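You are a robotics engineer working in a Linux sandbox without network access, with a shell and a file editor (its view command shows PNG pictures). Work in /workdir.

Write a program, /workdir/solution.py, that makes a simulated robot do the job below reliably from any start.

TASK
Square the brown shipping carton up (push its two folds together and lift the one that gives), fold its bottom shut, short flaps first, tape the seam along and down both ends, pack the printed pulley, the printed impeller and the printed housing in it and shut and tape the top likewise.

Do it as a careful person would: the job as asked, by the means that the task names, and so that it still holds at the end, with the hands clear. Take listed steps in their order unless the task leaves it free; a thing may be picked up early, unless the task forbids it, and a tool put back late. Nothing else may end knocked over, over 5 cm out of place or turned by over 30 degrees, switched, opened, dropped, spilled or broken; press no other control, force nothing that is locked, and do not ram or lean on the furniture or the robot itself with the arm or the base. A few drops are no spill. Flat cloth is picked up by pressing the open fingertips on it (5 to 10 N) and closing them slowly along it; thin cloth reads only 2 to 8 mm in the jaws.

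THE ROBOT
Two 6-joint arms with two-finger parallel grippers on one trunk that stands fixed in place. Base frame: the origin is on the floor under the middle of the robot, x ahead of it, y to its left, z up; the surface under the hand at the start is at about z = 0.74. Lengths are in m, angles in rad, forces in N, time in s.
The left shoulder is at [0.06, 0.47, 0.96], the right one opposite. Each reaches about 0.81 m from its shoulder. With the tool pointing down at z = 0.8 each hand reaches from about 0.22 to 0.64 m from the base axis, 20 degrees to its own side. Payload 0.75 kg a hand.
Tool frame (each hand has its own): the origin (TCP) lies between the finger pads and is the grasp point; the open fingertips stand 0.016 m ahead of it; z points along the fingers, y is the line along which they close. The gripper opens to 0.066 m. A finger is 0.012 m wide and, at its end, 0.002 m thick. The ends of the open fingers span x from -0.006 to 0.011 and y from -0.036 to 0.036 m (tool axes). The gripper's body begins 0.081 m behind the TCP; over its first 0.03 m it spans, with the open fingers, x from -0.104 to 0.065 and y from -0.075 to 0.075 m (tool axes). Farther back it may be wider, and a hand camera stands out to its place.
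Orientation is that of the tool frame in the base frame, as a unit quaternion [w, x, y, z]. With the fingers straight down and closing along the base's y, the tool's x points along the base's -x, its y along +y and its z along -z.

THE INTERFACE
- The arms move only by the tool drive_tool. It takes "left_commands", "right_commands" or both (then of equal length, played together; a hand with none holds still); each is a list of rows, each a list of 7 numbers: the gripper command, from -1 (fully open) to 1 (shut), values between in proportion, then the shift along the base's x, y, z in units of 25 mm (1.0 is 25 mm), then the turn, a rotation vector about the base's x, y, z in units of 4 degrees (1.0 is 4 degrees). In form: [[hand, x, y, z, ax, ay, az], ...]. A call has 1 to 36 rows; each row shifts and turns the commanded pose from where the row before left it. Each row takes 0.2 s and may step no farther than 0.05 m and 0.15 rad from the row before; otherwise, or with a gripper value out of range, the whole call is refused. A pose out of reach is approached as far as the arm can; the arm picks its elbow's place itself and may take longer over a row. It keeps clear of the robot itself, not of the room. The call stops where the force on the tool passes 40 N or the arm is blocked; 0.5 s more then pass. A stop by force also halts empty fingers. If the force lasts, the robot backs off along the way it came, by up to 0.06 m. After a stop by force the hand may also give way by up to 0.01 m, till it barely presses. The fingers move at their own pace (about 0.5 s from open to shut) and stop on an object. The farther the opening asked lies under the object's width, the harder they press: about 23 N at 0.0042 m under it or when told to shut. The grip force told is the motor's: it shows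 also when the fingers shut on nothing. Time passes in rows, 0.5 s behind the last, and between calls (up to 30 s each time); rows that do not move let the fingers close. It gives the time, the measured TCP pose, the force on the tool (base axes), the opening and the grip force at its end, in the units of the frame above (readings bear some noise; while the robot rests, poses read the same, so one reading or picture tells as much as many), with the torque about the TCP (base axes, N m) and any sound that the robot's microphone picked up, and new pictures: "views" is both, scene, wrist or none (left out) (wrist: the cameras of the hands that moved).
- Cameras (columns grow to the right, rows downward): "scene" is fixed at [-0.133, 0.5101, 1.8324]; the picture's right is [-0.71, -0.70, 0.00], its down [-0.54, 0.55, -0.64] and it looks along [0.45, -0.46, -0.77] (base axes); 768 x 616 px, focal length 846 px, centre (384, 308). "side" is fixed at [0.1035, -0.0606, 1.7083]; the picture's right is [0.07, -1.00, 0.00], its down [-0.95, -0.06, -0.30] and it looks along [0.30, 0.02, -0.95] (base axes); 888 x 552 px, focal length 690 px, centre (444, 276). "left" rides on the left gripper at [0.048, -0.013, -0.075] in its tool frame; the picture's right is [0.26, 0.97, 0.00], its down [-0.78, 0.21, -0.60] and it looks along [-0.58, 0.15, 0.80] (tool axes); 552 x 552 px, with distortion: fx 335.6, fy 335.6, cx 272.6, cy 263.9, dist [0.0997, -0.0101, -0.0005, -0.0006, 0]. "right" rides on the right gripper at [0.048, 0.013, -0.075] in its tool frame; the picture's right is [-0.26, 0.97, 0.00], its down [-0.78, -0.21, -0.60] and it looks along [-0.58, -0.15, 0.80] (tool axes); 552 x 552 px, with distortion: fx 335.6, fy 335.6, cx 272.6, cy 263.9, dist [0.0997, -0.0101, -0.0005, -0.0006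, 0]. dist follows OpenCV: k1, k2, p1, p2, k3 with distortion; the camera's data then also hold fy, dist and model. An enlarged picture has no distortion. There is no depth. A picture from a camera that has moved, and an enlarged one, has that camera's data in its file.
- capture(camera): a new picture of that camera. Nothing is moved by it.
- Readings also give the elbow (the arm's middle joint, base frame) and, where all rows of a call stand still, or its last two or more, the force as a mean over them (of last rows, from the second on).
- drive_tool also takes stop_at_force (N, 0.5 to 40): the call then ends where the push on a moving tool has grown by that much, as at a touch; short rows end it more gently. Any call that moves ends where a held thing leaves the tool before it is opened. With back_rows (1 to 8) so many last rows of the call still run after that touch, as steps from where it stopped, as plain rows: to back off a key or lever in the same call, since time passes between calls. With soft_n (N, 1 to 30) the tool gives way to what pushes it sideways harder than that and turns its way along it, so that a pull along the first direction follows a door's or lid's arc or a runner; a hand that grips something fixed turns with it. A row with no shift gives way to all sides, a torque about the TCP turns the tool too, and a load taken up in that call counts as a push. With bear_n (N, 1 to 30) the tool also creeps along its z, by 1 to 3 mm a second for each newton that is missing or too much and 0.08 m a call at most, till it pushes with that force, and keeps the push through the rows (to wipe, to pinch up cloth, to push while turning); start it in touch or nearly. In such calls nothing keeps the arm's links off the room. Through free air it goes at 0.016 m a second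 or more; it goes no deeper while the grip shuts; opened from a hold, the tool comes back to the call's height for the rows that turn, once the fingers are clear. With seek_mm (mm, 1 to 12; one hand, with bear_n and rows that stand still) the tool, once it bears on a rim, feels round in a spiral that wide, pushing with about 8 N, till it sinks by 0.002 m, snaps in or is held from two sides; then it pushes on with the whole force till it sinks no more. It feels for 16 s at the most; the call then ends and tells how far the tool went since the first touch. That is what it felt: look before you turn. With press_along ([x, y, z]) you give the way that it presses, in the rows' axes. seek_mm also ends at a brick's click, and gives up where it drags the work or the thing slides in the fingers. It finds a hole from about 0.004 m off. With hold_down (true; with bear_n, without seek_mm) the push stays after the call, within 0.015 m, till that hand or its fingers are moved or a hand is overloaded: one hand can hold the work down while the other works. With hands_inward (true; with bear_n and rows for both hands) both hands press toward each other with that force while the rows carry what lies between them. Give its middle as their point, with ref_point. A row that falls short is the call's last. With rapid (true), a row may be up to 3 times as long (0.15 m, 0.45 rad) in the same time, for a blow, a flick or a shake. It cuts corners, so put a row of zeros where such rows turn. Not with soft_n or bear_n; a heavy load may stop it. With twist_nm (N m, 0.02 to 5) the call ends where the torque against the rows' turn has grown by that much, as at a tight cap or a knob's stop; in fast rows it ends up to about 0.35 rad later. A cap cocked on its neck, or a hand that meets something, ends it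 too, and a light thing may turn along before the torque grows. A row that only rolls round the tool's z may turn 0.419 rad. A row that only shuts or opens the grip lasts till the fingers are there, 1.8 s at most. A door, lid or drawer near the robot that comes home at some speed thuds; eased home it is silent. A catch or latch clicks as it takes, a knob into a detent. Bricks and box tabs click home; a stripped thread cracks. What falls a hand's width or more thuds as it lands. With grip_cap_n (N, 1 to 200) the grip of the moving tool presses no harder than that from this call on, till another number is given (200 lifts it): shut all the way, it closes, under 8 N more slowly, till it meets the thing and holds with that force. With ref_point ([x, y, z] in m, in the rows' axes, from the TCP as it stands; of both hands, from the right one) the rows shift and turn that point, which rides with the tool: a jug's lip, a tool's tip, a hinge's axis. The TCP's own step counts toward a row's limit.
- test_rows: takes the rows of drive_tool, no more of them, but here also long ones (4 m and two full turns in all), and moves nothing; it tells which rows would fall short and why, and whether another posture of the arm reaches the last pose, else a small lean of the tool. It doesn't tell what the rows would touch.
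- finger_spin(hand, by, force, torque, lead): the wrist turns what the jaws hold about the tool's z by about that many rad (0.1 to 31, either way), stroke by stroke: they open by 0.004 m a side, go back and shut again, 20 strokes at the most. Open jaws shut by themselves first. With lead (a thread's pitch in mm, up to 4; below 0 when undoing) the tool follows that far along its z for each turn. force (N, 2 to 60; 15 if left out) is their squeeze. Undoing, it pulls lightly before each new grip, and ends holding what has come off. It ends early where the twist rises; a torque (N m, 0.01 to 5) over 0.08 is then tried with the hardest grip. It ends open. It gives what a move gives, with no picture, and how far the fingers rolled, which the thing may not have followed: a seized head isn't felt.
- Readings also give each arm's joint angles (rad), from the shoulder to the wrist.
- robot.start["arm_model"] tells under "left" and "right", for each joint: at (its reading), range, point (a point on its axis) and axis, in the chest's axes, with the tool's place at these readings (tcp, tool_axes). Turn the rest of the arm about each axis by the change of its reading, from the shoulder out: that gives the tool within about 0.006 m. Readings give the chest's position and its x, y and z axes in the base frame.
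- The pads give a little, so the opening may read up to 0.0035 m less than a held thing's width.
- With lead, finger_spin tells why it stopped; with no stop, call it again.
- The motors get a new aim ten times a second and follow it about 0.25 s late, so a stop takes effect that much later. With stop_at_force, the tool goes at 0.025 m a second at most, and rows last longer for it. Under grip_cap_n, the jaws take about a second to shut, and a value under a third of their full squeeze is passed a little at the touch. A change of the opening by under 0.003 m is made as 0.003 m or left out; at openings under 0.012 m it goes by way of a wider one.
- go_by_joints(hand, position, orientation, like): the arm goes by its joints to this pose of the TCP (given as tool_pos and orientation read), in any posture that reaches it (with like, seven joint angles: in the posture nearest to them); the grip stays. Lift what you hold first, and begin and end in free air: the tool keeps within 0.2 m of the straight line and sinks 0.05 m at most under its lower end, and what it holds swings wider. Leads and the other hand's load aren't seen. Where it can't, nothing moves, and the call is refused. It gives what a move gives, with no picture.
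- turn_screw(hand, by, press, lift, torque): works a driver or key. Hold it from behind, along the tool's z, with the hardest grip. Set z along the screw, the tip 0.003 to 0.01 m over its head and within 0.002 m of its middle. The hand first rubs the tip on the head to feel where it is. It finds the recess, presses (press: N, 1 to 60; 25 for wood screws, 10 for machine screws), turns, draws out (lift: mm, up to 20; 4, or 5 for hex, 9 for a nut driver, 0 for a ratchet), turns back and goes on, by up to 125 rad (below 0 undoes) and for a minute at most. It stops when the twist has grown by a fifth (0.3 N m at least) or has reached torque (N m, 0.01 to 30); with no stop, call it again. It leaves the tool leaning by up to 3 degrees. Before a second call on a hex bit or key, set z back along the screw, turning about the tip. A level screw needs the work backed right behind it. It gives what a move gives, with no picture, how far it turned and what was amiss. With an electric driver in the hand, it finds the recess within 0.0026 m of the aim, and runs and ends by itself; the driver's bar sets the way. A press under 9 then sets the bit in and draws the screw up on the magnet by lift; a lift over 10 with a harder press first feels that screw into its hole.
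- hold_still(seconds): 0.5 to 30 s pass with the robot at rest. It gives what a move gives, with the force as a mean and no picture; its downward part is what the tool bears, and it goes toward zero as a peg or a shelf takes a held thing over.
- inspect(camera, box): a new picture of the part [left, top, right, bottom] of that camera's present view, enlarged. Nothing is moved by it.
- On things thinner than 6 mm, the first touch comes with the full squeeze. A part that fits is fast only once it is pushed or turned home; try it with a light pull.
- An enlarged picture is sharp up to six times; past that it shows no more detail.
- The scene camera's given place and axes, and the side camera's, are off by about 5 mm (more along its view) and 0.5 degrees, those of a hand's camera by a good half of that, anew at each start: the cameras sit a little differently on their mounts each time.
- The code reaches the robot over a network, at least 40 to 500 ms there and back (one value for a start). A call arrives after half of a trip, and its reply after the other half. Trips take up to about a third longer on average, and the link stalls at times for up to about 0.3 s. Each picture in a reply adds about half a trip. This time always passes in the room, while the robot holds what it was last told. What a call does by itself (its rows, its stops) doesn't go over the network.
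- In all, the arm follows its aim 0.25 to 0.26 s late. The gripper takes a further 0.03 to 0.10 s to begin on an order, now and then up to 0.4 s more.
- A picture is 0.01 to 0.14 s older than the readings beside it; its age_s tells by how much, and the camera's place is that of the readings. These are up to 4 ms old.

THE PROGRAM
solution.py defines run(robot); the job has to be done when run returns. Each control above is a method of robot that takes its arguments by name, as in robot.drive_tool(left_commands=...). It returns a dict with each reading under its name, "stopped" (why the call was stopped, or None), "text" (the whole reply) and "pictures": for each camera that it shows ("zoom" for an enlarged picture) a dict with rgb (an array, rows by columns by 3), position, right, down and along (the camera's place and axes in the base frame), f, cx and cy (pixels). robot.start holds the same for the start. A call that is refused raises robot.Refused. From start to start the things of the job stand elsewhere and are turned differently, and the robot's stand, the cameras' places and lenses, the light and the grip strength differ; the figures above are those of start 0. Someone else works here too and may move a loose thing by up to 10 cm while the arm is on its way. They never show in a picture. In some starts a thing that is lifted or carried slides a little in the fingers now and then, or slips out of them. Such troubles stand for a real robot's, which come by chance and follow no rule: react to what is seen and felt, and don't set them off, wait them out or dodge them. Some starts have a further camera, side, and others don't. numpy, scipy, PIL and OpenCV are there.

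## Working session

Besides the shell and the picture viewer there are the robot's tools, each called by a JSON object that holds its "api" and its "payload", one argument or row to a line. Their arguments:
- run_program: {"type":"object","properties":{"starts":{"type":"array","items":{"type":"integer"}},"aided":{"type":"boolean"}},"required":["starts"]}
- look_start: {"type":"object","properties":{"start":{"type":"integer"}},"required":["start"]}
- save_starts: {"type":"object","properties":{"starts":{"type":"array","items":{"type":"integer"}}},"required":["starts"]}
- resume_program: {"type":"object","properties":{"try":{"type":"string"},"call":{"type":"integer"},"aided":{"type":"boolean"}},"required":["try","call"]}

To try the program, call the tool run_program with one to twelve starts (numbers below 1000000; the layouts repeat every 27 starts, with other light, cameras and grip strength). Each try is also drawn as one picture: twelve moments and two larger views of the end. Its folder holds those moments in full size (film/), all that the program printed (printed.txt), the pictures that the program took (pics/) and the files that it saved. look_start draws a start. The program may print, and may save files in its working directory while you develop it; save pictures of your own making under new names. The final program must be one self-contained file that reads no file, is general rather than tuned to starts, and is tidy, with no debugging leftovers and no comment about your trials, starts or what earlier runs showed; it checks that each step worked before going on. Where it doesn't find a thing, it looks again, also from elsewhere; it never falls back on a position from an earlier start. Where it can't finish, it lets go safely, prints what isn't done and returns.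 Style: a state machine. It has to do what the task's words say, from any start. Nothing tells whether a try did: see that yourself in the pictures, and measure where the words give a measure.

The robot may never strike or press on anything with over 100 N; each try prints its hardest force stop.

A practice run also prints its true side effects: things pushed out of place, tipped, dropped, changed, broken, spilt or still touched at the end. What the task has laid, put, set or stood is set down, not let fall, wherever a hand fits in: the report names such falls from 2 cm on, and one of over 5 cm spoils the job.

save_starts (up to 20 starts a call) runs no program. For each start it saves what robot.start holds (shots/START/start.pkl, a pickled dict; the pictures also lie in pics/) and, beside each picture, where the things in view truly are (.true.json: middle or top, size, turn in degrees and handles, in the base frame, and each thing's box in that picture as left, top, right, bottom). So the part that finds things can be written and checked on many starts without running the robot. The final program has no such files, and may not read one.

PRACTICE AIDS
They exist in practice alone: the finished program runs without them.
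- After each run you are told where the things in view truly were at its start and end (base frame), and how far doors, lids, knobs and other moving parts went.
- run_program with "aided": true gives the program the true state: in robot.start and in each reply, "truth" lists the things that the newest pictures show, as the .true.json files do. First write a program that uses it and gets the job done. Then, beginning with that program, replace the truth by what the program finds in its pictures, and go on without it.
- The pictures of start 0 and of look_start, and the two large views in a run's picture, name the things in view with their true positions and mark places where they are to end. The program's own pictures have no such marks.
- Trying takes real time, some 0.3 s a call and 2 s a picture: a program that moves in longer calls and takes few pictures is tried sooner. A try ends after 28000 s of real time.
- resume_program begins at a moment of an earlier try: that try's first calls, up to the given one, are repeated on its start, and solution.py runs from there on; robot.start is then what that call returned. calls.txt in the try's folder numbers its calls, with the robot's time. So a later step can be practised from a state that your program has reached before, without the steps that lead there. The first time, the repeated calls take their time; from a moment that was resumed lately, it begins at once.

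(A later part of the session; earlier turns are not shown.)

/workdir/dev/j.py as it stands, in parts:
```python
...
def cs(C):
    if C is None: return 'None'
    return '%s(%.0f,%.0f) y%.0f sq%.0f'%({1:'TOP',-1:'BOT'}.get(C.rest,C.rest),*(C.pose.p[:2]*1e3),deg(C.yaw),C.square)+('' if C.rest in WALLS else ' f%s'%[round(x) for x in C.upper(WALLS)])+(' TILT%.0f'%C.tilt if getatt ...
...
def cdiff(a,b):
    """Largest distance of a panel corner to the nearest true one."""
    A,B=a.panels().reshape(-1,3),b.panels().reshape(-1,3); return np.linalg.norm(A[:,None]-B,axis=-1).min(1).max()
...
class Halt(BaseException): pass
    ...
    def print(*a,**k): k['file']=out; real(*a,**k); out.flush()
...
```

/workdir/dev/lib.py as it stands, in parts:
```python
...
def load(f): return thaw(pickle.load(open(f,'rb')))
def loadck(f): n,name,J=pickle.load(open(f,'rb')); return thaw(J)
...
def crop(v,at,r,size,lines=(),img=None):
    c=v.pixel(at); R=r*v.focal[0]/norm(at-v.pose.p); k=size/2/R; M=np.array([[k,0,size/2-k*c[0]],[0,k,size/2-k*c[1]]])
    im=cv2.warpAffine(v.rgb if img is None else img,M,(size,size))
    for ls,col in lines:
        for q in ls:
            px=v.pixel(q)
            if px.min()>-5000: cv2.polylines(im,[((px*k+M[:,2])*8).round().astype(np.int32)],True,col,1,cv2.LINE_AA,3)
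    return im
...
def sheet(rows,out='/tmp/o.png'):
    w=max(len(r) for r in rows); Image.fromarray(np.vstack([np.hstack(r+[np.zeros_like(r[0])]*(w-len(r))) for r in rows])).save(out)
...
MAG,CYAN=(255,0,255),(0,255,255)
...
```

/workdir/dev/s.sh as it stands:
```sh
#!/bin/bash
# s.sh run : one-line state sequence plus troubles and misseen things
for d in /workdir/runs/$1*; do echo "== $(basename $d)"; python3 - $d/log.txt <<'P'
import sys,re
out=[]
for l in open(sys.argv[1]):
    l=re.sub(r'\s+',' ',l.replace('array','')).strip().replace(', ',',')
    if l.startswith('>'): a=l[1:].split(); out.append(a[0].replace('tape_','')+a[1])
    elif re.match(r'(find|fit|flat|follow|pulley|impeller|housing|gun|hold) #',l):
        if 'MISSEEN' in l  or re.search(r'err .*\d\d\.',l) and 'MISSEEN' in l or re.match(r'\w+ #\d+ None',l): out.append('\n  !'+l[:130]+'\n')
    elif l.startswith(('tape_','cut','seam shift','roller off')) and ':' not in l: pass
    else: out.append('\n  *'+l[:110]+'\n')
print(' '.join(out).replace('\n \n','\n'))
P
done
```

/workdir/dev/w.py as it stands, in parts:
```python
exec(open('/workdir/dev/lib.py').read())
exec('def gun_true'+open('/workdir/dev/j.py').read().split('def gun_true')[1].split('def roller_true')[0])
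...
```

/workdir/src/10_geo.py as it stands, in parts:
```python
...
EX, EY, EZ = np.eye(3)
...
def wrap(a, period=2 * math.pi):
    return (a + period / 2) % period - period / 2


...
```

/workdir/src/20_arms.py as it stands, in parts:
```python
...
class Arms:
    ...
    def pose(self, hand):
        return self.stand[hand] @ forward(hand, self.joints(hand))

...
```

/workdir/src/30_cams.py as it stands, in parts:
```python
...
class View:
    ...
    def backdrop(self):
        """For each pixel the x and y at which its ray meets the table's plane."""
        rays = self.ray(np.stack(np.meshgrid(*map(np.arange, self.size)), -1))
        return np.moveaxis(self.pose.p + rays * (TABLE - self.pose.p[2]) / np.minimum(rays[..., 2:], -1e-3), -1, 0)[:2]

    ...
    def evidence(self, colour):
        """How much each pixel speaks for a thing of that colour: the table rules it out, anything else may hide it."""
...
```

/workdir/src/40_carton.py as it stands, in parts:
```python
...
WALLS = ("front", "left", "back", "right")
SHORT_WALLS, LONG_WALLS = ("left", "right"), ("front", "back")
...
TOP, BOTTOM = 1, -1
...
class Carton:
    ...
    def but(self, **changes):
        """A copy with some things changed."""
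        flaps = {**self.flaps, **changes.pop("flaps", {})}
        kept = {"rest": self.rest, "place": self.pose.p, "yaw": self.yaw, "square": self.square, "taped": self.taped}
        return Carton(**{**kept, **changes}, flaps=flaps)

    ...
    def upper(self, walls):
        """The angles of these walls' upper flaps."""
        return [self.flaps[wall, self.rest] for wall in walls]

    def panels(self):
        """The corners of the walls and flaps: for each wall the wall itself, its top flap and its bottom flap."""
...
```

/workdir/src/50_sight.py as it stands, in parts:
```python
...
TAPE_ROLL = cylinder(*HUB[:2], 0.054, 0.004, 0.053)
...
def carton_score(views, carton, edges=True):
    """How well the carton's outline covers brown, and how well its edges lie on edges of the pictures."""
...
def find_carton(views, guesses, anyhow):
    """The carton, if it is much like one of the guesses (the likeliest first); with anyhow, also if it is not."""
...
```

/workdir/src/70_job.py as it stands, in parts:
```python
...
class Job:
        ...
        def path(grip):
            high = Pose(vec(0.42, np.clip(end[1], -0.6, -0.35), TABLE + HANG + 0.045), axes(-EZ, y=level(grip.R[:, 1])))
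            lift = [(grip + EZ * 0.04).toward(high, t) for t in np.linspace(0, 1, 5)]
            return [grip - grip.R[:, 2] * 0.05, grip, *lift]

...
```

{"api": "run_program", "payload": {
  "starts": [271,274,277,280,283,292]
}}

```text
start 271: the program ran to its end; ended at 1008 s after 727 calls; force stops 0; side effects: none; picture: runs/075_start271/film.png
truly, at the start (base frame, m): brown shipping carton middle [0.42, -0.045, 0.742], turned -90.0 degrees; printed pulley middle [0.415, 0.139, 0.755], turned -135.0 degrees; brown shipping carton inside top [0.375, -0.045, 0.818], turned -90.0 degrees; printed impeller middle [0.436, 0.26, 0.754], turned 36.0 degrees; printed housing middle [0.33, 0.195, 0.757], turned -102.0 degrees; brown shipping carton front bottom flap middle [0.331, -0.045, 0.742], turned to 0.0 degrees (shut 90.0, open 0.0); brown shipping carton left bottom flap middle [0.335, -0.01, 0.748], turned to 0.0 degrees (shut 90.0, open 0.0); brown shipping carton back bottom flap middle [0.331, -0.195, 0.751], turned to 0.0 degrees (shut 90.0, open 0.0); brown shipping carton left wall middle [0.42, -0.01, 0.748], turned to 2.0 degrees (shut 90.0, open 0.0); brown shipping carton back wall middle [0.42, -0.195, 0.751], turned to 178.0 degrees (shut 90.0, open 0.0); brown shipping carton left top flap middle [0.505, -0.01, 0.748], turned to 0.0 degrees (shut 90.0, open 0.0); brown shipping carton front top flap middle [0.509, -0.045, 0.742], turned to 0.0 degrees (shut 90.0, open 0.0); brown shipping carton back top flap middle [0.509, -0.195, 0.751], turned to 0.0 degrees (shut 90.0, open 0.0); red scrap tray middle [0.54, 0.43, 0.754], turned -90.0 degrees
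truly, at the end (base frame, m): brown shipping carton middle [0.376, 0.032, 0.793], turned 0.0 degrees; blue tape gun middle [0.489, -0.434, 0.769], turned 12.0 degrees; red scrap tray middle [0.54, 0.43, 0.754], turned -90.0 degrees
truly, parts that move: brown shipping carton front bottom flap turns from 90 (shut) to 0 (open) degrees: 0 at the start, 0 to 90.4 on the way, 90 at the end; brown shipping carton left bottom flap turns from 90 (shut) to 0 (open) degrees: 0 at the start, 0 to 171.5 on the way, 89.7 at the end; brown shipping carton back bottom flap turns from 90 (shut) to 0 (open) degrees: 0 at the start, -0.7 to 90.3 on the way, 90 at the end; brown shipping carton left wall turns from 90 (shut) to 0 (open) degrees: 2 at the start, 2 to 135 on the way, 87.4 at the end; brown shipping carton back wall turns from 90 (shut) to 0 (open) degrees: 178 at the start, 45 to 178 on the way, 92.6 at the end; brown shipping carton left top flap turns from 90 (shut) to 0 (open) degrees: 0 at the start, -0.7 to 166.5 on the way, 90 at the end; brown shipping carton front top flap turns from 90 (shut) to 0 (open) degrees: 0 at the start, -91.9 to 90.3 on the way, 90.3 at the end; brown shipping carton back top flap turns from 90 (shut) to 0 (open) degrees: 0 at the start, -92.9 to 90.3 on the way, 90.1 at the end
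END finish #727 t=1008 troubles 4

start 274: the program ran to its end; ended at 486 s after 283 calls; force stops 0; side effects: none; picture: runs/075_start274/film.png
truly, at the start (base frame, m): brown shipping carton middle [0.382, -0.112, 0.742], turned -118.0 degrees; printed pulley middle [0.311, 0.222, 0.755], turned -98.0 degrees; brown shipping carton inside top [0.342, -0.091, 0.818], turned -118.0 degrees; printed impeller middle [0.63, 0.123, 0.754], turned -161.0 degrees; printed housing middle [0.314, 0.147, 0.757], turned -171.0 degrees; brown shipping carton left bottom flap middle [0.323, -0.041, 0.748], turned to 0.0 degrees (shut 90.0, open 0.0); brown shipping carton left wall middle [0.398, -0.081, 0.748], turned to 2.0 degrees (shut 90.0, open 0.0); brown shipping carton front bottom flap middle [0.303, -0.07, 0.742], turned to 0.0 degrees (shut 90.0, open 0.0); brown shipping carton back bottom flap middle [0.233, -0.203, 0.751], turned to 0.0 degrees (shut 90.0, open 0.0); brown shipping carton back wall middle [0.312, -0.244, 0.751], turned to 178.0 degrees (shut 90.0, open 0.0); brown shipping carton left top flap middle [0.473, -0.12, 0.748], turned to 0.0 degrees (shut 90.0, open 0.0); brown shipping carton front top flap middle [0.46, -0.153, 0.742], turned to 0.0 degrees (shut 90.0, open 0.0); brown shipping carton right bottom flap middle [0.22, -0.236, 0.744], turned to -0.0 degrees (shut 90.0, open 0.0); brown shipping carton right wall middle [0.295, -0.276, 0.744], turned to 2.0 degrees (shut 90.0, open 0.0); brown shipping carton back top flap middle [0.391, -0.286, 0.751], turned to 0.0 degrees (shut 90.0, open 0.0); brown shipping carton right top flap middle [0.371, -0.315, 0.744], turned to -0.0 degrees (shut 90.0,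 open 0.0)
truly, at the end (base frame, m): brown shipping carton middle [0.321, 0.006, 0.866], turned -93.0 degrees; printed pulley middle [0.344, 0.337, 0.755], turned -98.0 degrees; brown shipping carton inside top [0.398, 0.002, 0.911], turned -93.0 degrees; printed impeller middle [0.255, 0.357, 0.754], turned 79.0 degrees; printed housing middle [0.359, 0.422, 0.757], turned 104.0 degrees; brown shipping carton front bottom flap middle [0.321, 0.006, 0.955], turned to -1.0 degrees (shut 90.0, open 0.0); brown shipping carton left bottom flap middle [0.4, 0.075, 0.899], turned to 112.5 degrees (shut 90.0, open 0.0); brown shipping carton left wall middle [0.404, 0.11, 0.866], turned to 87.2 degrees (shut 90.0, open 0.0); brown shipping carton right bottom flap middle [0.395, -0.078, 0.898], turned to 112.7 degrees (shut 90.0, open 0.0); brown shipping carton back bottom flap middle [0.475, -0.009, 0.955], turned to -1.1 degrees (shut 90.0, open 0.0); brown shipping carton right wall middle [0.392, -0.113, 0.866], turned to 87.2 degrees (shut 90.0, open 0.0); brown shipping carton left top flap middle [0.404, 0.11, 0.782], turned to 0.0 degrees (shut 90.0, open 0.0); brown shipping carton back wall middle [0.474, -0.009, 0.866], turned to 92.8 degrees (shut 90.0, open 0.0); brown shipping carton front top flap middle [0.322, 0.006, 0.778], turned to 1.0 degrees (shut 90.0, open 0.0); brown shipping carton right top flap middle [0.391, -0.113, 0.782], turned to 0.0 degrees (shut 90.0, open 0.0); red scrap tray middle [0.49, 0.38, 0.754], turned -90.0 degrees
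truly, parts that move: brown shipping carton left bottom flap turns from 90 (shut) to 0 (open) degrees: 0 at the start, 0 to 170.7 on the way, 112.5 at the end; brown shipping carton left wall turns from 90 (shut) to 0 (open) degrees: 2 at the start, 2 to 135 on the way, 87.2 at the end; brown shipping carton front bottom flap turns from 90 (shut) to 0 (open) degrees: 0 at the start, -1.1 to 0.3 on the way, -1 at the end; brown shipping carton back bottom flap turns from 90 (shut) to 0 (open) degrees: 0 at the start, -1.2 to 0 on the way, -1.1 at the end; brown shipping carton back wall turns from 90 (shut) to 0 (open) degrees: 178 at the start, 45 to 178 on the way, 92.8 at the end; brown shipping carton left top flap turns from 90 (shut) to 0 (open) degrees: 0 at the start, 0 to 0 on the way, 0 at the end; brown shipping carton front top flap turns from 90 (shut) to 0 (open) degrees: 0 at the start, -0.2 to 2.2 on the way, 1 at the end; brown shipping carton right bottom flap turns from 90 (shut) to 0 (open) degrees: -0 at the start, -0 to 172 on the way, 112.7 at the end
END fold_short #283 t=485 troubles 1

start 277: the program ran to its end; ended at 1325 s after 733 calls; force stops 0; side effects: order impeller was dropped, not set down; printed impeller was let fall 14 cm into its place; picture: runs/075_start277/film.png
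truly, at the start (base frame, m): brown shipping carton middle [0.38, -0.184, 0.742], turned -110.0 degrees; printed pulley middle [0.32, 0.052, 0.755], turned -162.0 degrees; brown shipping carton inside top [0.338, -0.169, 0.818], turned -110.0 degrees; printed impeller middle [0.424, 0.144, 0.754], turned 61.0 degrees; printed housing middle [0.417, 0.045, 0.757], turned 117.0 degrees; brown shipping carton back top flap middle [0.414, -0.355, 0.751], turned to 0.0 degrees (shut 90.0, open 0.0); brown shipping carton left bottom flap middle [0.312, -0.122, 0.748], turned to 0.0 degrees (shut 90.0, open 0.0); brown shipping carton left wall middle [0.392, -0.151, 0.748], turned to 2.0 degrees (shut 90.0, open 0.0); brown shipping carton back wall middle [0.33, -0.325, 0.751], turned to 178.0 degrees (shut 90.0, open 0.0); blue tape gun middle [0.439, -0.512, 0.769], turned 19.0 degrees; brown shipping carton front bottom flap middle [0.297, -0.154, 0.742], turned to 0.0 degrees (shut 90.0, open 0.0); brown shipping carton front top flap middle [0.464, -0.214, 0.742], turned to 0.0 degrees (shut 90.0, open 0.0); brown shipping carton left top flap middle [0.472, -0.179, 0.748], turned to 0.0 degrees (shut 90.0, open 0.0); brown shipping carton back bottom flap middle [0.246, -0.295, 0.751], turned to 0.0 degrees (shut 90.0, open 0.0); leaflet middle [0.678, -0.141, 0.873], turned -77.0 degrees; red scrap tray middle [0.49, 0.33, 0.754], turned -90.0 degrees
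truly, at the end (base frame, m): brown shipping carton middle [0.384, 0.028, 0.793], turned 0.0 degrees; printed pulley middle [0.359, -0.081, 0.761], turned -143.0 degrees; brown shipping carton inside top [0.384, -0.049, 0.748], turned 0.0 degrees; printed impeller middle [0.394, -0.011, 0.758], turned -121.0 degrees; printed housing middle [0.411, -0.078, 0.763], turned -89.0 degrees; thumb nut middle [0.424, 0.537, 0.834], turned -90.0 degrees; extruder cover middle [0.44, 0.58, 0.831], turned -90.0 degrees; idler lever middle [0.422, 0.578, 0.811], turned -90.0 degrees; blue tape gun middle [0.446, -0.515, 0.769], turned 19.0 degrees; red scrap tray middle [0.49, 0.33, 0.754], turned -90.0 degrees
truly, parts that move: brown shipping carton back top flap turns from 90 (shut) to 0 (open) degrees: 0 at the start, -93.1 to 90.4 on the way, 90.1 at the end; brown shipping carton left bottom flap turns from 90 (shut) to 0 (open) degrees: 0 at the start, 0 to 170.1 on the way, 89.7 at the end; brown shipping carton left wall turns from 90 (shut) to 0 (open) degrees: 2 at the start, 2 to 135 on the way, 87.4 at the end; brown shipping carton back wall turns from 90 (shut) to 0 (open) degrees: 178 at the start, 45 to 178 on the way, 92.6 at the end; brown shipping carton front bottom flap turns from 90 (shut) to 0 (open) degrees: 0 at the start, 0 to 90.4 on the way, 90 at the end; brown shipping carton front top flap turns from 90 (shut) to 0 (open) degrees: 0 at the start, -91.3 to 90.4 on the way, 90.3 at the end; brown shipping carton left top flap turns from 90 (shut) to 0 (open) degrees: 0 at the start, -1.2 to 167.9 on the way, 90 at the end; brown shipping carton back bottom flap turns from 90 (shut) to 0 (open) degrees: 0 at the start, -0.6 to 90.3 on the way,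 89.9 at the end
END finish #733 t=1325 troubles 6

start 280: the program ran to its end; ended at 1003 s after 687 calls; force stops 0; side effects: order impeller was dropped, not set down; printed impeller was let fall 15 cm into its place; picture: runs/075_start280/film.png
truly, at the start (base frame, m): brown shipping carton middle [0.38, -0.083, 0.742], turned -96.0 degrees; printed pulley middle [0.309, 0.114, 0.755], turned -43.0 degrees; brown shipping carton inside top [0.335, -0.079, 0.818], turned -96.0 degrees; printed impeller middle [0.441, 0.109, 0.754], turned -164.0 degrees; printed housing middle [0.547, 0.18, 0.757], turned 124.0 degrees; brown shipping carton left wall middle [0.383, -0.049, 0.748], turned to 2.0 degrees (shut 90.0, open 0.0); brown shipping carton left bottom flap middle [0.299, -0.039, 0.748], turned to 0.0 degrees (shut 90.0, open 0.0); brown shipping carton front bottom flap middle [0.291, -0.074, 0.742], turned to 0.0 degrees (shut 90.0, open 0.0); brown shipping carton back wall middle [0.364, -0.232, 0.751], turned to 178.0 degrees (shut 90.0, open 0.0); brown shipping carton back bottom flap middle [0.275, -0.223, 0.751], turned to 0.0 degrees (shut 90.0, open 0.0); brown shipping carton left top flap middle [0.468, -0.058, 0.748], turned to 0.0 degrees (shut 90.0, open 0.0); brown shipping carton front top flap middle [0.468, -0.093, 0.742], turned to 0.0 degrees (shut 90.0, open 0.0); brown shipping carton right wall middle [0.36, -0.268, 0.744], turned to 2.0 degrees (shut 90.0, open 0.0); brown shipping carton right bottom flap middle [0.276, -0.258, 0.744], turned to -0.0 degrees (shut 90.0, open 0.0); brown shipping carton back top flap middle [0.452, -0.242, 0.751], turned to 0.0 degrees (shut 90.0, open 0.0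); brown shipping carton right top flap middle [0.444, -0.276, 0.744], turned to -0.0 degrees (shut 90.0, open 0.0)
truly, at the end (base frame, m): brown shipping carton middle [0.392, -0.114, 0.792], turned -179.0 degrees; printed pulley middle [0.357, -0.071, 0.762], turned 175.0 degrees; brown shipping carton inside top [0.391, -0.038, 0.748], turned -179.0 degrees; printed impeller middle [0.39, -0.001, 0.758], turned -120.0 degrees; printed housing middle [0.411, -0.068, 0.763], turned -88.0 degrees; thumb nut middle [0.474, 0.537, 0.834], turned -90.0 degrees; extruder cover middle [0.49, 0.58, 0.831], turned -90.0 degrees; worn drive gear middle [0.49, 0.58, 0.808], turned 90.0 degrees; blue tape gun middle [0.517, -0.508, 0.769], turned 5.0 degrees
truly, parts that move: brown shipping carton left wall turns from 90 (shut) to 0 (open) degrees: 2 at the start, 2 to 135 on the way, 87.4 at the end; brown shipping carton left bottom flap turns from 90 (shut) to 0 (open) degrees: 0 at the start, 0 to 172 on the way, 89.7 at the end; brown shipping carton front bottom flap turns from 90 (shut) to 0 (open) degrees: 0 at the start, 0 to 90.4 on the way, 89.9 at the end; brown shipping carton back wall turns from 90 (shut) to 0 (open) degrees: 178 at the start, 45 to 178 on the way, 92.6 at the end; brown shipping carton back bottom flap turns from 90 (shut) to 0 (open) degrees: 0 at the start, 0 to 90.4 on the way, 89.9 at the end; brown shipping carton left top flap turns from 90 (shut) to 0 (open) degrees: 0 at the start, 0 to 171.3 on the way, 90 at the end; brown shipping carton front top flap turns from 90 (shut) to 0 (open) degrees: 0 at the start, -92.4 to 90.3 on the way, 90.2 at the end; brown shipping carton right wall turns from 90 (shut) to 0 (open) degrees: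 2 at the start, 2 to 90 on the way, 87.4 at the end
END finish #687 t=1003 troubles 5

start 283: the program ran to its end; ended at 569 s after 327 calls; force stops 0; side effects: none; picture: runs/075_start283/film.png
truly, at the start (base frame, m): brown shipping carton middle [0.391, -0.135, 0.742], turned -79.0 degrees; printed pulley middle [0.497, 0.096, 0.755], turned -47.0 degrees; brown shipping carton inside top [0.347, -0.144, 0.818], turned -79.0 degrees; printed impeller middle [0.487, 0.218, 0.754], turned 96.0 degrees; printed housing middle [0.353, 0.106, 0.757], turned 162.0 degrees; brown shipping carton back wall middle [0.42, -0.282, 0.751], turned to 178.0 degrees (shut 90.0, open 0.0); brown shipping carton left wall middle [0.384, -0.101, 0.748], turned to 2.0 degrees (shut 90.0, open 0.0); brown shipping carton back top flap middle [0.507, -0.265, 0.751], turned to 0.0 degrees (shut 90.0, open 0.0); brown shipping carton front top flap middle [0.478, -0.118, 0.742], turned to 0.0 degrees (shut 90.0, open 0.0); brown shipping carton back bottom flap middle [0.332, -0.299, 0.751], turned to 0.0 degrees (shut 90.0, open 0.0); brown shipping carton front bottom flap middle [0.304, -0.152, 0.742], turned to 0.0 degrees (shut 90.0, open 0.0); brown shipping carton left top flap middle [0.468, -0.085, 0.748], turned to 0.0 degrees (shut 90.0, open 0.0); brown shipping carton left bottom flap middle [0.301, -0.117, 0.748], turned to 0.0 degrees (shut 90.0, open 0.0); extruder cover middle [0.44, 0.63, 0.831], turned -90.0 degrees; thumb nut middle [0.424, 0.587, 0.834], turned -90.0 degrees; idler lever middle [0.422, 0.628, 0.811], turned -90.0 degrees
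truly, at the end (base frame, m): brown shipping carton middle [0.327, 0.008, 0.866], turned -89.0 degrees; printed pulley middle [0.357, 0.434, 0.755], turned -83.0 degrees; brown shipping carton inside top [0.403, 0.009, 0.911], turned -89.0 degrees; printed impeller middle [0.348, 0.344, 0.754], turned 80.0 degrees; printed housing middle [0.257, 0.366, 0.757], turned 105.0 degrees; brown shipping carton left wall middle [0.402, 0.117, 0.866], turned to 87.2 degrees (shut 90.0, open 0.0); brown shipping carton left bottom flap middle [0.401, 0.082, 0.898], turned to 114.3 degrees (shut 90.0, open 0.0); brown shipping carton right bottom flap middle [0.406, -0.072, 0.897], turned to 114.7 degrees (shut 90.0, open 0.0); brown shipping carton right wall middle [0.405, -0.106, 0.866], turned to 87.2 degrees (shut 90.0, open 0.0); brown shipping carton front bottom flap middle [0.327, 0.008, 0.955], turned to 0.7 degrees (shut 90.0, open 0.0); brown shipping carton back bottom flap middle [0.48, 0.003, 0.955], turned to 0.0 degrees (shut 90.0, open 0.0); brown shipping carton left top flap middle [0.402, 0.117, 0.782], turned to 0.0 degrees (shut 90.0, open 0.0); brown shipping carton right top flap middle [0.405, -0.106, 0.782], turned to 0.0 degrees (shut 90.0, open 0.0); brown shipping carton back wall middle [0.48, 0.003, 0.866], turned to 92.8 degrees (shut 90.0, open 0.0); red scrap tray middle [0.49, 0.38, 0.754], turned -90.0 degrees; brown shipping carton front top flap middle [0.327, 0.008, 0.778], turned to 0.9 degrees (shut 90.0, open 0.0)
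truly, parts that move: brown shipping carton back wall turns from 90 (shut) to 0 (open) degrees: 178 at the start, 45 to 178 on the way, 92.8 at the end; brown shipping carton left wall turns from 90 (shut) to 0 (open) degrees: 2 at the start, 2 to 135 on the way, 87.2 at the end; brown shipping carton back top flap turns from 90 (shut) to 0 (open) degrees: 0 at the start, -0.8 to 2.8 on the way, 0.8 at the end; brown shipping carton front top flap turns from 90 (shut) to 0 (open) degrees: 0 at the start, -0.5 to 1.4 on the way, 0.9 at the end; brown shipping carton back bottom flap turns from 90 (shut) to 0 (open) degrees: 0 at the start, 0 to 0 on the way, 0 at the end; brown shipping carton front bottom flap turns from 90 (shut) to 0 (open) degrees: 0 at the start, 0 to 0.7 on the way, 0.7 at the end; brown shipping carton left top flap turns from 90 (shut) to 0 (open) degrees: 0 at the start, 0 to 0 on the way, 0 at the end; brown shipping carton left bottom flap turns from 90 (shut) to 0 (open) degrees: 0 at the start, 0 to 171.6 on the way, 114.3 at the end
END fold_short #327 t=568 troubles 3

start 292: the program ran to its end; ended at 1184 s after 806 calls; force stops 0; side effects: none; picture: runs/075_start292/film.png
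truly, at the start (base frame, m): brown shipping carton middle [0.295, -0.22, 0.742], turned -85.0 degrees; printed pulley middle [0.468, -0.025, 0.755], turned 100.0 degrees; brown shipping carton inside top [0.251, -0.223, 0.818], turned -85.0 degrees; printed impeller middle [0.294, 0.081, 0.754], turned 166.0 degrees; printed housing middle [0.522, -0.124, 0.757], turned 168.0 degrees; brown shipping carton left top flap middle [0.377, -0.178, 0.748], turned to 0.0 degrees (shut 90.0, open 0.0); brown shipping carton left wall middle [0.292, -0.185, 0.748], turned to 2.0 degrees (shut 90.0, open 0.0); brown shipping carton back wall middle [0.308, -0.369, 0.751], turned to 178.0 degrees (shut 90.0, open 0.0); brown shipping carton front top flap middle [0.384, -0.212, 0.742], turned to 0.0 degrees (shut 90.0, open 0.0); brown shipping carton back bottom flap middle [0.22, -0.377, 0.751], turned to 0.0 degrees (shut 90.0, open 0.0); brown shipping carton back top flap middle [0.397, -0.362, 0.751], turned to 0.0 degrees (shut 90.0, open 0.0); brown shipping carton left bottom flap middle [0.208, -0.192, 0.748], turned to 0.0 degrees (shut 90.0, open 0.0); brown shipping carton front bottom flap middle [0.207, -0.227, 0.742], turned to 0.0 degrees (shut 90.0, open 0.0); red scrap tray middle [0.49, 0.28, 0.754], turned -90.0 degrees; blue tape gun middle [0.468, -0.561, 0.769], turned -4.0 degrees
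truly, at the end (base frame, m): brown shipping carton middle [0.382, 0.034, 0.793], turned 1.0 degrees; printed pulley middle [0.356, -0.078, 0.762], turned -138.0 degrees; brown shipping carton inside top [0.383, -0.043, 0.748], turned 1.0 degrees; printed impeller middle [0.378, -0.004, 0.758], turned -139.0 degrees; printed housing middle [0.409, -0.077, 0.763], turned 91.0 degrees; blue tape gun middle [0.475, -0.564, 0.769], turned -5.0 degrees
truly, parts that move: brown shipping carton left top flap turns from 90 (shut) to 0 (open) degrees: 0 at the start, -0.8 to 168.5 on the way, 90 at the end; brown shipping carton left wall turns from 90 (shut) to 0 (open) degrees: 2 at the start, 2 to 135 on the way, 87.5 at the end; brown shipping carton back wall turns from 90 (shut) to 0 (open) degrees: 178 at the start, 45 to 178 on the way, 92.5 at the end; brown shipping carton front top flap turns from 90 (shut) to 0 (open) degrees: 0 at the start, -91.7 to 90.3 on the way, 90.3 at the end; brown shipping carton back bottom flap turns from 90 (shut) to 0 (open) degrees: 0 at the start, 0 to 90.3 on the way, 89.8 at the end; brown shipping carton back top flap turns from 90 (shut) to 0 (open) degrees: 0 at the start, -92 to 90.3 on the way, 90.1 at the end; brown shipping carton left bottom flap turns from 90 (shut) to 0 (open) degrees: 0 at the start, 0 to 172 on the way, 89.7 at the end; brown shipping carton front bottom flap turns from 90 (shut) to 0 (open) degrees: 0 at the start, -1.8 to 90.4 on the way, 90 at the end
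END finish #806 t=1184 troubles 5
```

```bash
cd /workdir; dev/s.sh 075 | cut -c1-260
```

```text
== 075_start271

  *TEST noside False ['drop1','dropin','fold_long1','lay','part0','part1','turn0']
 calibrate#0 survey#11 clear#36 
  *TEST part belief impeller [ 0.024 -0.042 0. ]
 lay#101 
  *TEST carton belief [0.03 0.005 0. ]
  *lay: the carton has been moved
 lay#119 square_up#136 roll#166 fold_short#187 turn#205 
  *TEST carton belief [-0.03 -0.027 0. ]
  *turn: the carton has been moved
 turn#223 fold_long#237 take_gun#259 far_wall#279 seam#288 near_wall#317 cut#330 return_gun#340 roll#355 spread#376 pack#393 
  *TEST part belief pulley [ 0.053 -0.035 0. ]
 pack#427 
  *TEST drop impeller
  *TEST drop in {'left': 'impeller'}
  *pack: the impeller is not in the left hand
 seek#462 
  !impeller #464 None err None None
  !impeller #466 None err None None
 pack#490 pack#517 turn#546 fold_short#560 turn#577 fold_long#591 
  *TEST carton belief [ 0.03 -0.059 0. ]
  *fold_long: the carton has been moved
 fold_long#609 take_gun#631 far_wall#650 seam#659 near_wall#688 cut#701 return_gun#711 finish#726 
  *The carton is packed and taped shut.
  *END #727 t=1008 cpu=82 mem=504

== 075_start274

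  *TEST noside True ['drop1','dropin','part0','part1','roll0','turn0','turn1']
 calibrate#0 survey#10 clear#32 
  *TEST part belief pulley [-0.001 -0.072 0. ]
 lay#94 square_up#108 roll#137 
  *TEST carton belief [-0.03 -0.055 0. ]
  *roll: the carton has been moved
 roll#153 fold_short#171 fold_short#187 fold_short#203 fold_short#219 fold_short#235 fold_short#251 fold_short#267 fold_short#283 
  *HALT
  *END #283 t=485 cpu=46 mem=414

== 075_start277

  *TEST noside True ['drop1','dropin','fold_short0','lay','part0','part1','roll0']
 calibrate#0 survey#10 clear#32 
  *TEST part belief impeller [0.044 0.003 0. ]
 lay#93 
  *TEST carton belief [-0.03 0.034 0. ]
  *lay: the carton has been moved
 lay#109 lay#122 square_up#135 roll#164 
  *TEST carton belief [-0.03 -0.048 0. ]
  *roll: the carton has been moved
 roll#180 fold_short#198 
  *TEST carton belief [ 0.009 -0.076 0. ]
  *fold_short: the carton has been moved
 fold_short#214 turn#230 fold_long#242 take_gun#262 far_wall#282 seam#291 near_wall#320 cut#333 return_gun#343 roll#356 spread#374 pack#389 
  *TEST part belief pulley [-0.006 0.083 0. ]
  !pulley #393 None err None None
  !pulley #396 None err None None
  !pulley #398 None err None None
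 pack#420 
  *TEST drop pulley
  *pack: the pulley is not in the left hand
 seek#448 
  !pulley #450 None err None None
  !pulley #452 None err None None
 pack#474 pack#501 
  *TEST drop in {'left': 'impeller'}
  *pack: the impeller does not go down into the carton
 seek#532 pack#538 turn#563 fold_short#575 turn#591 
  *turn: the carton has been moved
 turn#607 fold_long#619 take_gun#639 far_wall#658 seam#667 near_wall#696 cut#709 return_gun#719 finish#732 
  *The carton is packed and taped shut.
  *END #733 t=1325 cpu=81 mem=426

== 075_start280

  *TEST noside True ['drop0','dropin','pack1','part0','part1','roll0','square_up']
 calibrate#0 survey#10 clear#32 
  *TEST part belief housing [-0.04 -0.021 0. ]
  *TEST drop pulley
  *clear: the pulley is not in the left hand
 seek#79 clear#101 lay#141 square_up#155 
  *TEST carton belief [-0.024 0.035 0. ]
  *square_up: the carton has been moved
 square_up#171 roll#200 
  *TEST carton belief [-0.03 0.053 0. ]
  *roll: the carton has been moved
 roll#216 fold_short#234 turn#250 fold_long#262 take_gun#281 far_wall#300 seam#309 near_wall#338 cut#351 return_gun#360 roll#373 spread#391 pack#406 
  *TEST carton belief [ 0.03 -0.006 0. ]
  *TEST part belief pulley [ 0.063 -0.014 0. ]
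  *pack: the carton has been moved
 clear#436 pack#447 pack#474 
  *TEST drop in {'left': 'impeller'}
  *pack: the impeller does not go down into the carton
 seek#501 pack#507 turn#532 fold_short#544 turn#560 fold_long#572 take_gun#592 far_wall#612 seam#621 near_wall#650 cut#663 return_gun#673 finish#686 
  *The carton is packed and taped shut.
  *END #687 t=1003 cpu=67 mem=454

== 075_start283

  *TEST noside True ['drop0','dropin','fold_long1','fold_short0','lay','part0','part1']
 calibrate#0 survey#10 clear#32 
  *TEST part belief impeller [-0.032 -0.028 0. ]
  *TEST drop housing
  *clear: the housing is not in the left hand
 seek#80 clear#102 lay#140 
  *TEST carton belief [ 0.018 -0.065 0. ]
  *lay: the carton has been moved
 lay#156 square_up#170 roll#199 fold_short#217 
  *TEST carton belief [ 0.03 -0.028 0. ]
  *fold_short: the carton has been moved
 fold_short#233 fold_short#249 fold_short#264 fold_short#280 fold_short#296 fold_short#312 fold_short#327 
  *HALT
  *END #327 t=568 cpu=42 mem=428

== 075_start292

  *TEST noside True ['drop0','drop1','pack1','part0','part1','roll0','turn1']
 calibrate#0 survey#10 clear#32 
  *TEST part belief impeller [-0.07 0.002 0. ]
  !impeller #36 None err None None
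 clear#59 
  *TEST drop impeller
  *clear: the impeller is not in the left hand
 seek#86 
  !find #108 None | true None d0
 clear#112 
  !find #167 None | true None d0
 clear#171 
  !find #190 None | true None d0
 lay#194 square_up#207 roll#236 
  *TEST carton belief [-0.026 -0.043 0. ]
  *roll: the carton has been moved
 roll#252 fold_short#270 turn#286 fold_long#298 take_gun#318 far_wall#338 seam#347 near_wall#376 cut#402 return_gun#417 roll#430 spread#448 pack#462 
  *TEST carton belief [0.004 0.081 0. ]
  *TEST part belief pulley [-0.025 -0.054 0. ]
  *pack: the carton has been moved
 clear#494 pack#505 
  *TEST drop pulley
  *pack: the pulley is not in the left hand
 seek#537 
  !pulley #539 None err None None
  !pulley #541 None err None None
 pack#563 pack#586 pack#613 turn#638 
  *TEST carton belief [0.029 0.081 0. ]
  *turn: the carton has been moved
 turn#654 fold_short#666 turn#682 fold_long#694 take_gun#714 far_wall#732 seam#741 near_wall#770 cut#783 return_gun#792 finish#805 
  *The carton is packed and taped shut.
  *END #806 t=1184 cpu=90 mem=412
```

```bash
cd /workdir && for s in 274 283; do echo == $s; grep -E "find #|^>" runs/075_start$s/log.txt | tail -16 | cut -c1-100; done
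```

```text
== 274
    find #171 BOT(394,-0) y91 sq88 f[-1, -1, -1, 2] | true None d0 
>fold_short #171 t=266
    find #187 BOT(392,-1) y91 sq88 f[-2, 96, -2, 2] | true None d0 
>fold_short #187 t=295
    find #203 BOT(393,0) y91 sq88 f[-2, 100, -2, -2] | true None d0 
>fold_short #203 t=327
    find #219 BOT(397,2) y91 sq86 f[-3, 98, -1, -7] | true None d0 
>fold_short #219 t=360
    find #235 BOT(398,3) y89 sq88 f[-2, 100, -2, -8] | true None d0 
>fold_short #235 t=391
    find #251 BOT(401,3) y89 sq88 f[-3, 98, -2, -9] | true None d0 
>fold_short #251 t=423
    find #267 BOT(401,2) y88 sq87 f[-2, 100, -2, -12] | true None d0 
>fold_short #267 t=454
    find #283 BOT(403,1) y87 sq88 f[0, 98, -2, -12] | true None d0 
>fold_short #283 t=485
== 283
    find #217 BOT(393,1) y90 sq90 f[0, -2, 0, 0] | true None d0 
>fold_short #217 t=349
    find #233 BOT(393,1) y90 sq90 f[0, -2, 0, 0] | true None d0 
>fold_short #233 t=373
    find #249 BOT(392,1) y90 sq88 f[0, 90, -1, 39] | true None d0 
>fold_short #249 t=406
    find #264 BOT(395,2) y91 sq88 f[0, 100, -1, 38] | true None d0 
>fold_short #264 t=438
    find #280 BOT(396,3) y91 sq88 f[0, 83, -1, 38] | true None d0 
>fold_short #280 t=471
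    find #296 BOT(398,2) y91 sq88 f[0, 85, -1, 39] | true None d0 
>fold_short #296 t=503
    find #312 BOT(400,2) y91 sq87 f[0, 86, -1, 39] | true None d0 
>fold_short #312 t=536
    find #327 BOT(401,2) y91 sq88 f[0, 87, 0, 38] | true None d0 
>fold_short #327 t=568
```

```bash
cd /workdir && cat dev/lib.py | head -60; ls dev; ls runs/075_start274/cfind* | head -20
```

```text
import pickle,sys,glob,json,os
for f in sorted(glob.glob('/workdir/src/*.py')): exec(open(f).read())
from PIL import Image
np.set_printoptions(precision=3,suppress=True,linewidth=190)
exec(open('/workdir/dev/j.py').read().split("for _n,_r in")[0])
def load(f): return thaw(pickle.load(open(f,'rb')))
def loadck(f): n,name,J=pickle.load(open(f,'rb')); return thaw(J)
def rundir(r):
    return sorted(glob.glob('/workdir/runs/%s*'%r))[-1]
def crop(v,at,r,size,lines=(),img=None):
    c=v.pixel(at); R=r*v.focal[0]/norm(at-v.pose.p); k=size/2/R; M=np.array([[k,0,size/2-k*c[0]],[0,k,size/2-k*c[1]]])
    im=cv2.warpAffine(v.rgb if img is None else img,M,(size,size))
    for ls,col in lines:
        for q in ls:
            px=v.pixel(q)
            if px.min()>-5000: cv2.polylines(im,[((px*k+M[:,2])*8).round().astype(np.int32)],True,col,1,cv2.LINE_AA,3)
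    return im
def whole(v,size,lines=()):
    k=size/max(v.size); im=np.zeros((size,size,3),np.uint8); a=cv2.resize(v.rgb,None,fx=k,fy=k,interpolation=cv2.INTER_AREA); im[:a.shape[0],:a.shape[1]]=a[:size,:size]
    for ls,col in lines:
        for q in ls:
            px=v.pixel(q)
            if px.min()>-5000: cv2.polylines(im,[(px*k*8).round().astype(np.int32)],True,col,1,cv2.LINE_AA,3)
    return im
def sheet(rows,out='/tmp/o.png'):
    w=max(len(r) for r in rows); Image.fromarray(np.vstack([np.hstack(r+[np.zeros_like(r[0])]*(w-len(r))) for r in rows])).save(out)
def rings(solids): return [s[k:k+20] for s in solids if len(s)==40 for k in(0,20)]+[s[list(i)] for s in solids if len(s)==8 for i in((0,2,6,4),(1,3,7,5))]
MAG,CYAN=(255,0,255),(0,255,255)
def picview(run,n,ck=None):
    """the View taken by call n of a run"""
    d=rundir(run); J=loadck([f for f in sorted(glob.glob(d+'/ck_*.pkl')) if int(os.path.basename(f)[3:6])<=n][-1]); A=J.arms
    A.reading=[l for l in pickle.load(open(d+'/log.pkl','rb')) if l['n']<n][-1]['r']
    caps=[int(l.split()[0]) for l in open(d+'/calls.txt') if 'capture' in l]; f=sorted(glob.glob(d+'/pics/*[ted].json'))[caps.index(n)-len(caps)]; p=json.load(open(f)); p['rgb']=np.array(Image.open(glob.glob(f[:-5]+'.[pj][np]g')[0]).convert('RGB'))
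    return View(f[:-5].split('_')[-1],p,A,J.edge).correct(A,J.mounts)
a1.py
a2.py
a3.py
a4.py
a5.py
a6.py
a7.py
a8.py
base.py
cal.py
cam.py
cm.py
dbg.py
dry.py
e1.py
e10.py
e11.py
e12.py
e13.py
e14.py
e15.py
e2.py
e3.py
e4.py
e5.py
e6.py
e7.py
e8.py
e9.py
ed.py
eg.py
ev.py
h.py
j.py
k1.py
kin.py
km.py
km2.py
km3.py
lg.py
lib.py
mk.sh
moved.py
old.py
p.sh
r1.py
s.sh
shots.py
snd.py
sv.py
t.py
ties.py
ties2.py
v.sh
w.py
x.py
x_drop.py
x_slip.py
x_test.py
runs/075_start274/cfind_032.pkl
runs/075_start274/cfind_094.pkl
runs/075_start274/cfind_108.pkl
runs/075_start274/cfind_137.pkl
runs/075_start274/cfind_153.pkl
runs/075_start274/cfind_171.pkl
runs/075_start274/cfind_187.pkl
runs/075_start274/cfind_203.pkl
runs/075_start274/cfind_219.pkl
runs/075_start274/cfind_235.pkl
runs/075_start274/cfind_251.pkl
runs/075_start274/cfind_267.pkl
runs/075_start274/cfind_283.pkl
```

```bash
cd /workdir && export OMP_NUM_THREADS=1 && python - <<'E'
exec(open('dev/lib.py').read())
rows=[]
for f in ('runs/075_start274/cfind_187.pkl','runs/075_start283/cfind_249.pkl'):
    d=load(f); C=d['result']; print([v.name for v in d['views']],[v.pose.p for v in d['views']],cs(C))
    rows.append([crop(v,C.pose.p+EZ*.04,.19,400) for v in d['views']])
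    for ang in (0,40,70,80,90,100,110):
        print(ang,round(carton_score(d['views'],C.but(flaps={('right',C.rest):ang}))),[round(carton_score([v],C.but(flaps={('right',C.rest):ang}))) for v in d['views']])
sheet(rows)
E
```

```text
['left', 'right', 'scene'] [array([0.34 , 0.295, 1.115]), array([ 0.11 , -0.103,  1.111]), array([ 0.195, -0.592,  1.557])] BOT(392,-1) y91 sq88 f[-2, 96, -2, 2]
0 140183 [45499, 55962, 38722]
40 137877 [43453, 55837, 38587]
70 137010 [42457, 55997, 38555]
80 137216 [42497, 56014, 38705]
90 137906 [42558, 55988, 39360]
100 139038 [43588, 56088, 39362]
110 137069 [42798, 55983, 38288]
['left', 'right', 'scene'] [array([0.342, 0.342, 1.06 ]), array([ 0.338, -0.299,  1.113]), array([-0.178,  0.789,  2.002])] BOT(392,1) y90 sq88 f[0, 90, -1, 39]
0 111479 [46260, 48498, 16721]
40 115940 [46722, 49989, 19229]
70 113000 [44404, 49621, 18975]
80 113006 [43934, 50080, 18993]
90 114999 [44826, 50736, 19437]
100 112779 [44096, 49453, 19230]
110 112293 [44057, 49228, 19008]
```

View /tmp/o.png

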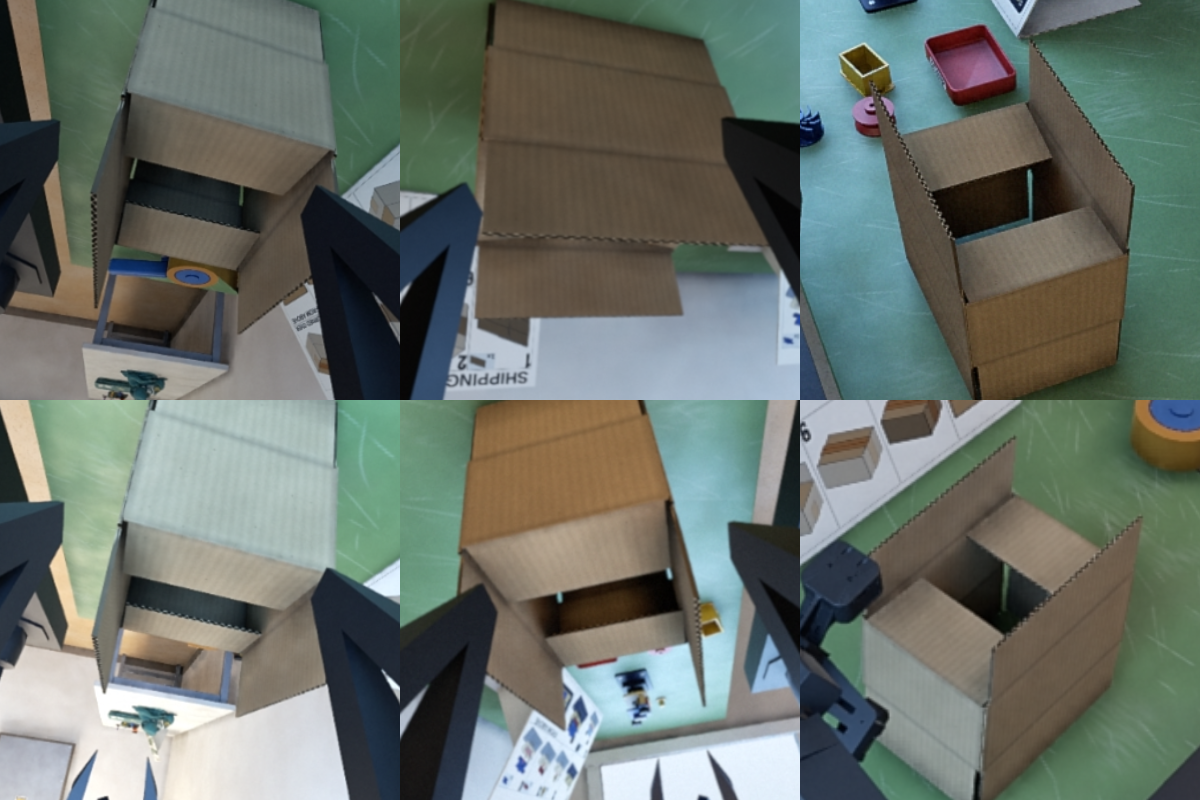

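```bash
cd /workdir && nproc && cat > /tmp/ev_ns.py <<'E'
exec(open('/workdir/dev/lib.py').read())
import multiprocessing as mp
MODE=sys.argv[1]
def job(f):
    d=load(f); T=d['true'] or d['result']
    if T is None or d['state']!='choose': return None
    if '075_start274' in f or '075_start283' in f:
        if d['n']>(171 if '274' in f else 233): T=T.but(flaps={(w,BOTTOM):95 for w in SHORT_WALLS})
    ck=loadck([c for c in sorted(glob.glob(os.path.dirname(f)+'/ck_*.pkl')) if int(os.path.basename(c)[3:6])<=d['n']][-1])
    out=[]
    for side in (1,0):
        V=[v for v in d['views'] if side or v.name!='side']
        if side and len(V)<4: out.append(None); continue
        for v in V:
            v.layers={}; v.robot=list(v.robot)
            if 'g' in MODE: v.robot=v.robot+[ck.gun@TAPE_ROLL]
        C=find_carton(V,*d['args'])
        if C is None: out.append((999,999)); continue
        fl=max(abs(a-b) for a,b in zip(C.upper(WALLS),T.upper(WALLS))) if C.rest==T.rest and C.rest not in WALLS and abs(wrap(C.yaw-T.yaw))<1 else 0
        out.append((round(cdiff(C.but(flaps=T.flaps),T)*1e3),round(fl)))
    return f,out
F=[f for r in sys.argv[2:] for f in sorted(glob.glob('/workdir/runs/%s*/cfind_*.pkl'%r))]
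with mp.Pool(4) as p: R=[r for r in p.map(job,F,1) if r]
for k,n in ((0,'side'),(1,'noside')):
    a=np.array([r[1][k] for r in R if r[1][k]]); print(n,len(a),'pos med %.1f >8: %d  >15: %d | flap >12: %d >25: %d | none %d'%(np.median(a[:,0]),(a[:,0]>8).sum(),(a[:,0]>15).sum(),(a[:,1]>12).sum(),(a[:,1]>25).sum(),(a[:,0]==999).sum()))
print([(r[0][14:].replace('/cfind','').replace('.pkl','').replace('start',''),r[1]) for r in R if any(o and (o[0]>15 or o[1]>25) for o in r[1])])
E
export OMP_NUM_THREADS=1; time python /tmp/ev_ns.py base 070 075
```

```text
2
side 124 pos med 5.0 >8: 2  >15: 0 | flap >12: 3 >25: 0 | none 0
noside 222 pos med 0.5 >8: 4  >15: 0 | flap >12: 16 >25: 16 | none 0
[('070_205_305', [(7, 15), (7, 83)]), ('070_205_402', [(7, 19), (7, 83)]), ('070_205_501', [(8, 18), (8, 84)]), ('075_274_187', [None, (0, 93)]), ('075_274_203', [None, (0, 98)]), ('075_274_219', [None, (0, 102)]), ('075_274_235', [None, (0, 103)]), ('075_274_251', [None, (0, 104)]), ('075_274_267', [None, (0, 107)]), ('075_274_283', [None, (0, 107)]), ('075_283_249', [None, (0, 56)]), ('075_283_264', [None, (0, 58)]), ('075_283_280', [None, (0, 56)]), ('075_283_296', [None, (0, 56)]), ('075_283_312', [None, (0, 56)]), ('075_283_327', [None, (0, 56)])]
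real	7m18.887s
user	14m18.961s
sys	0m9.230s
```

```bash
cd /workdir && export OMP_NUM_THREADS=1 && python - <<'E'
exec(open('dev/lib.py').read())
rows=[]
for f in ('runs/075_start274/cfind_187.pkl','runs/075_start283/cfind_249.pkl','runs/070_start205/cfind_305.pkl'):
    d=load(f); C=d['result']; print(cs(C),cs(d['true']))
    V=[v for v in d['views'] if v.name!='side']
    r=[]
    for v in V:
        v.layers={}
        e=v.evidence('brown'); x,y=v.backdrop()
        im=(v.rgb*.5).astype(np.uint8); im[...,0]+=(np.clip(e,0,1)*120).astype(np.uint8); im[...,2]+=(np.clip(-e,0,1)*120).astype(np.uint8)
        im[(np.abs(np.abs(y)-.62)<.006)]=255
        r.append(crop(v,C.pose.p+EZ*.04,.19,330,img=im,lines=[(C.panels(),CYAN)]))
    rows.append(r)
sheet(rows)
E
```

```text
BOT(392,-1) y91 sq88 f[-2, 96, -2, 2] None
BOT(392,1) y90 sq88 f[0, 90, -1, 39] None
BOT(362,-44) y-0 sq88 f[78, 90, 75, 90] BOT(357,-49) y-0 sq88 f[90, 90, 90, 90]
```

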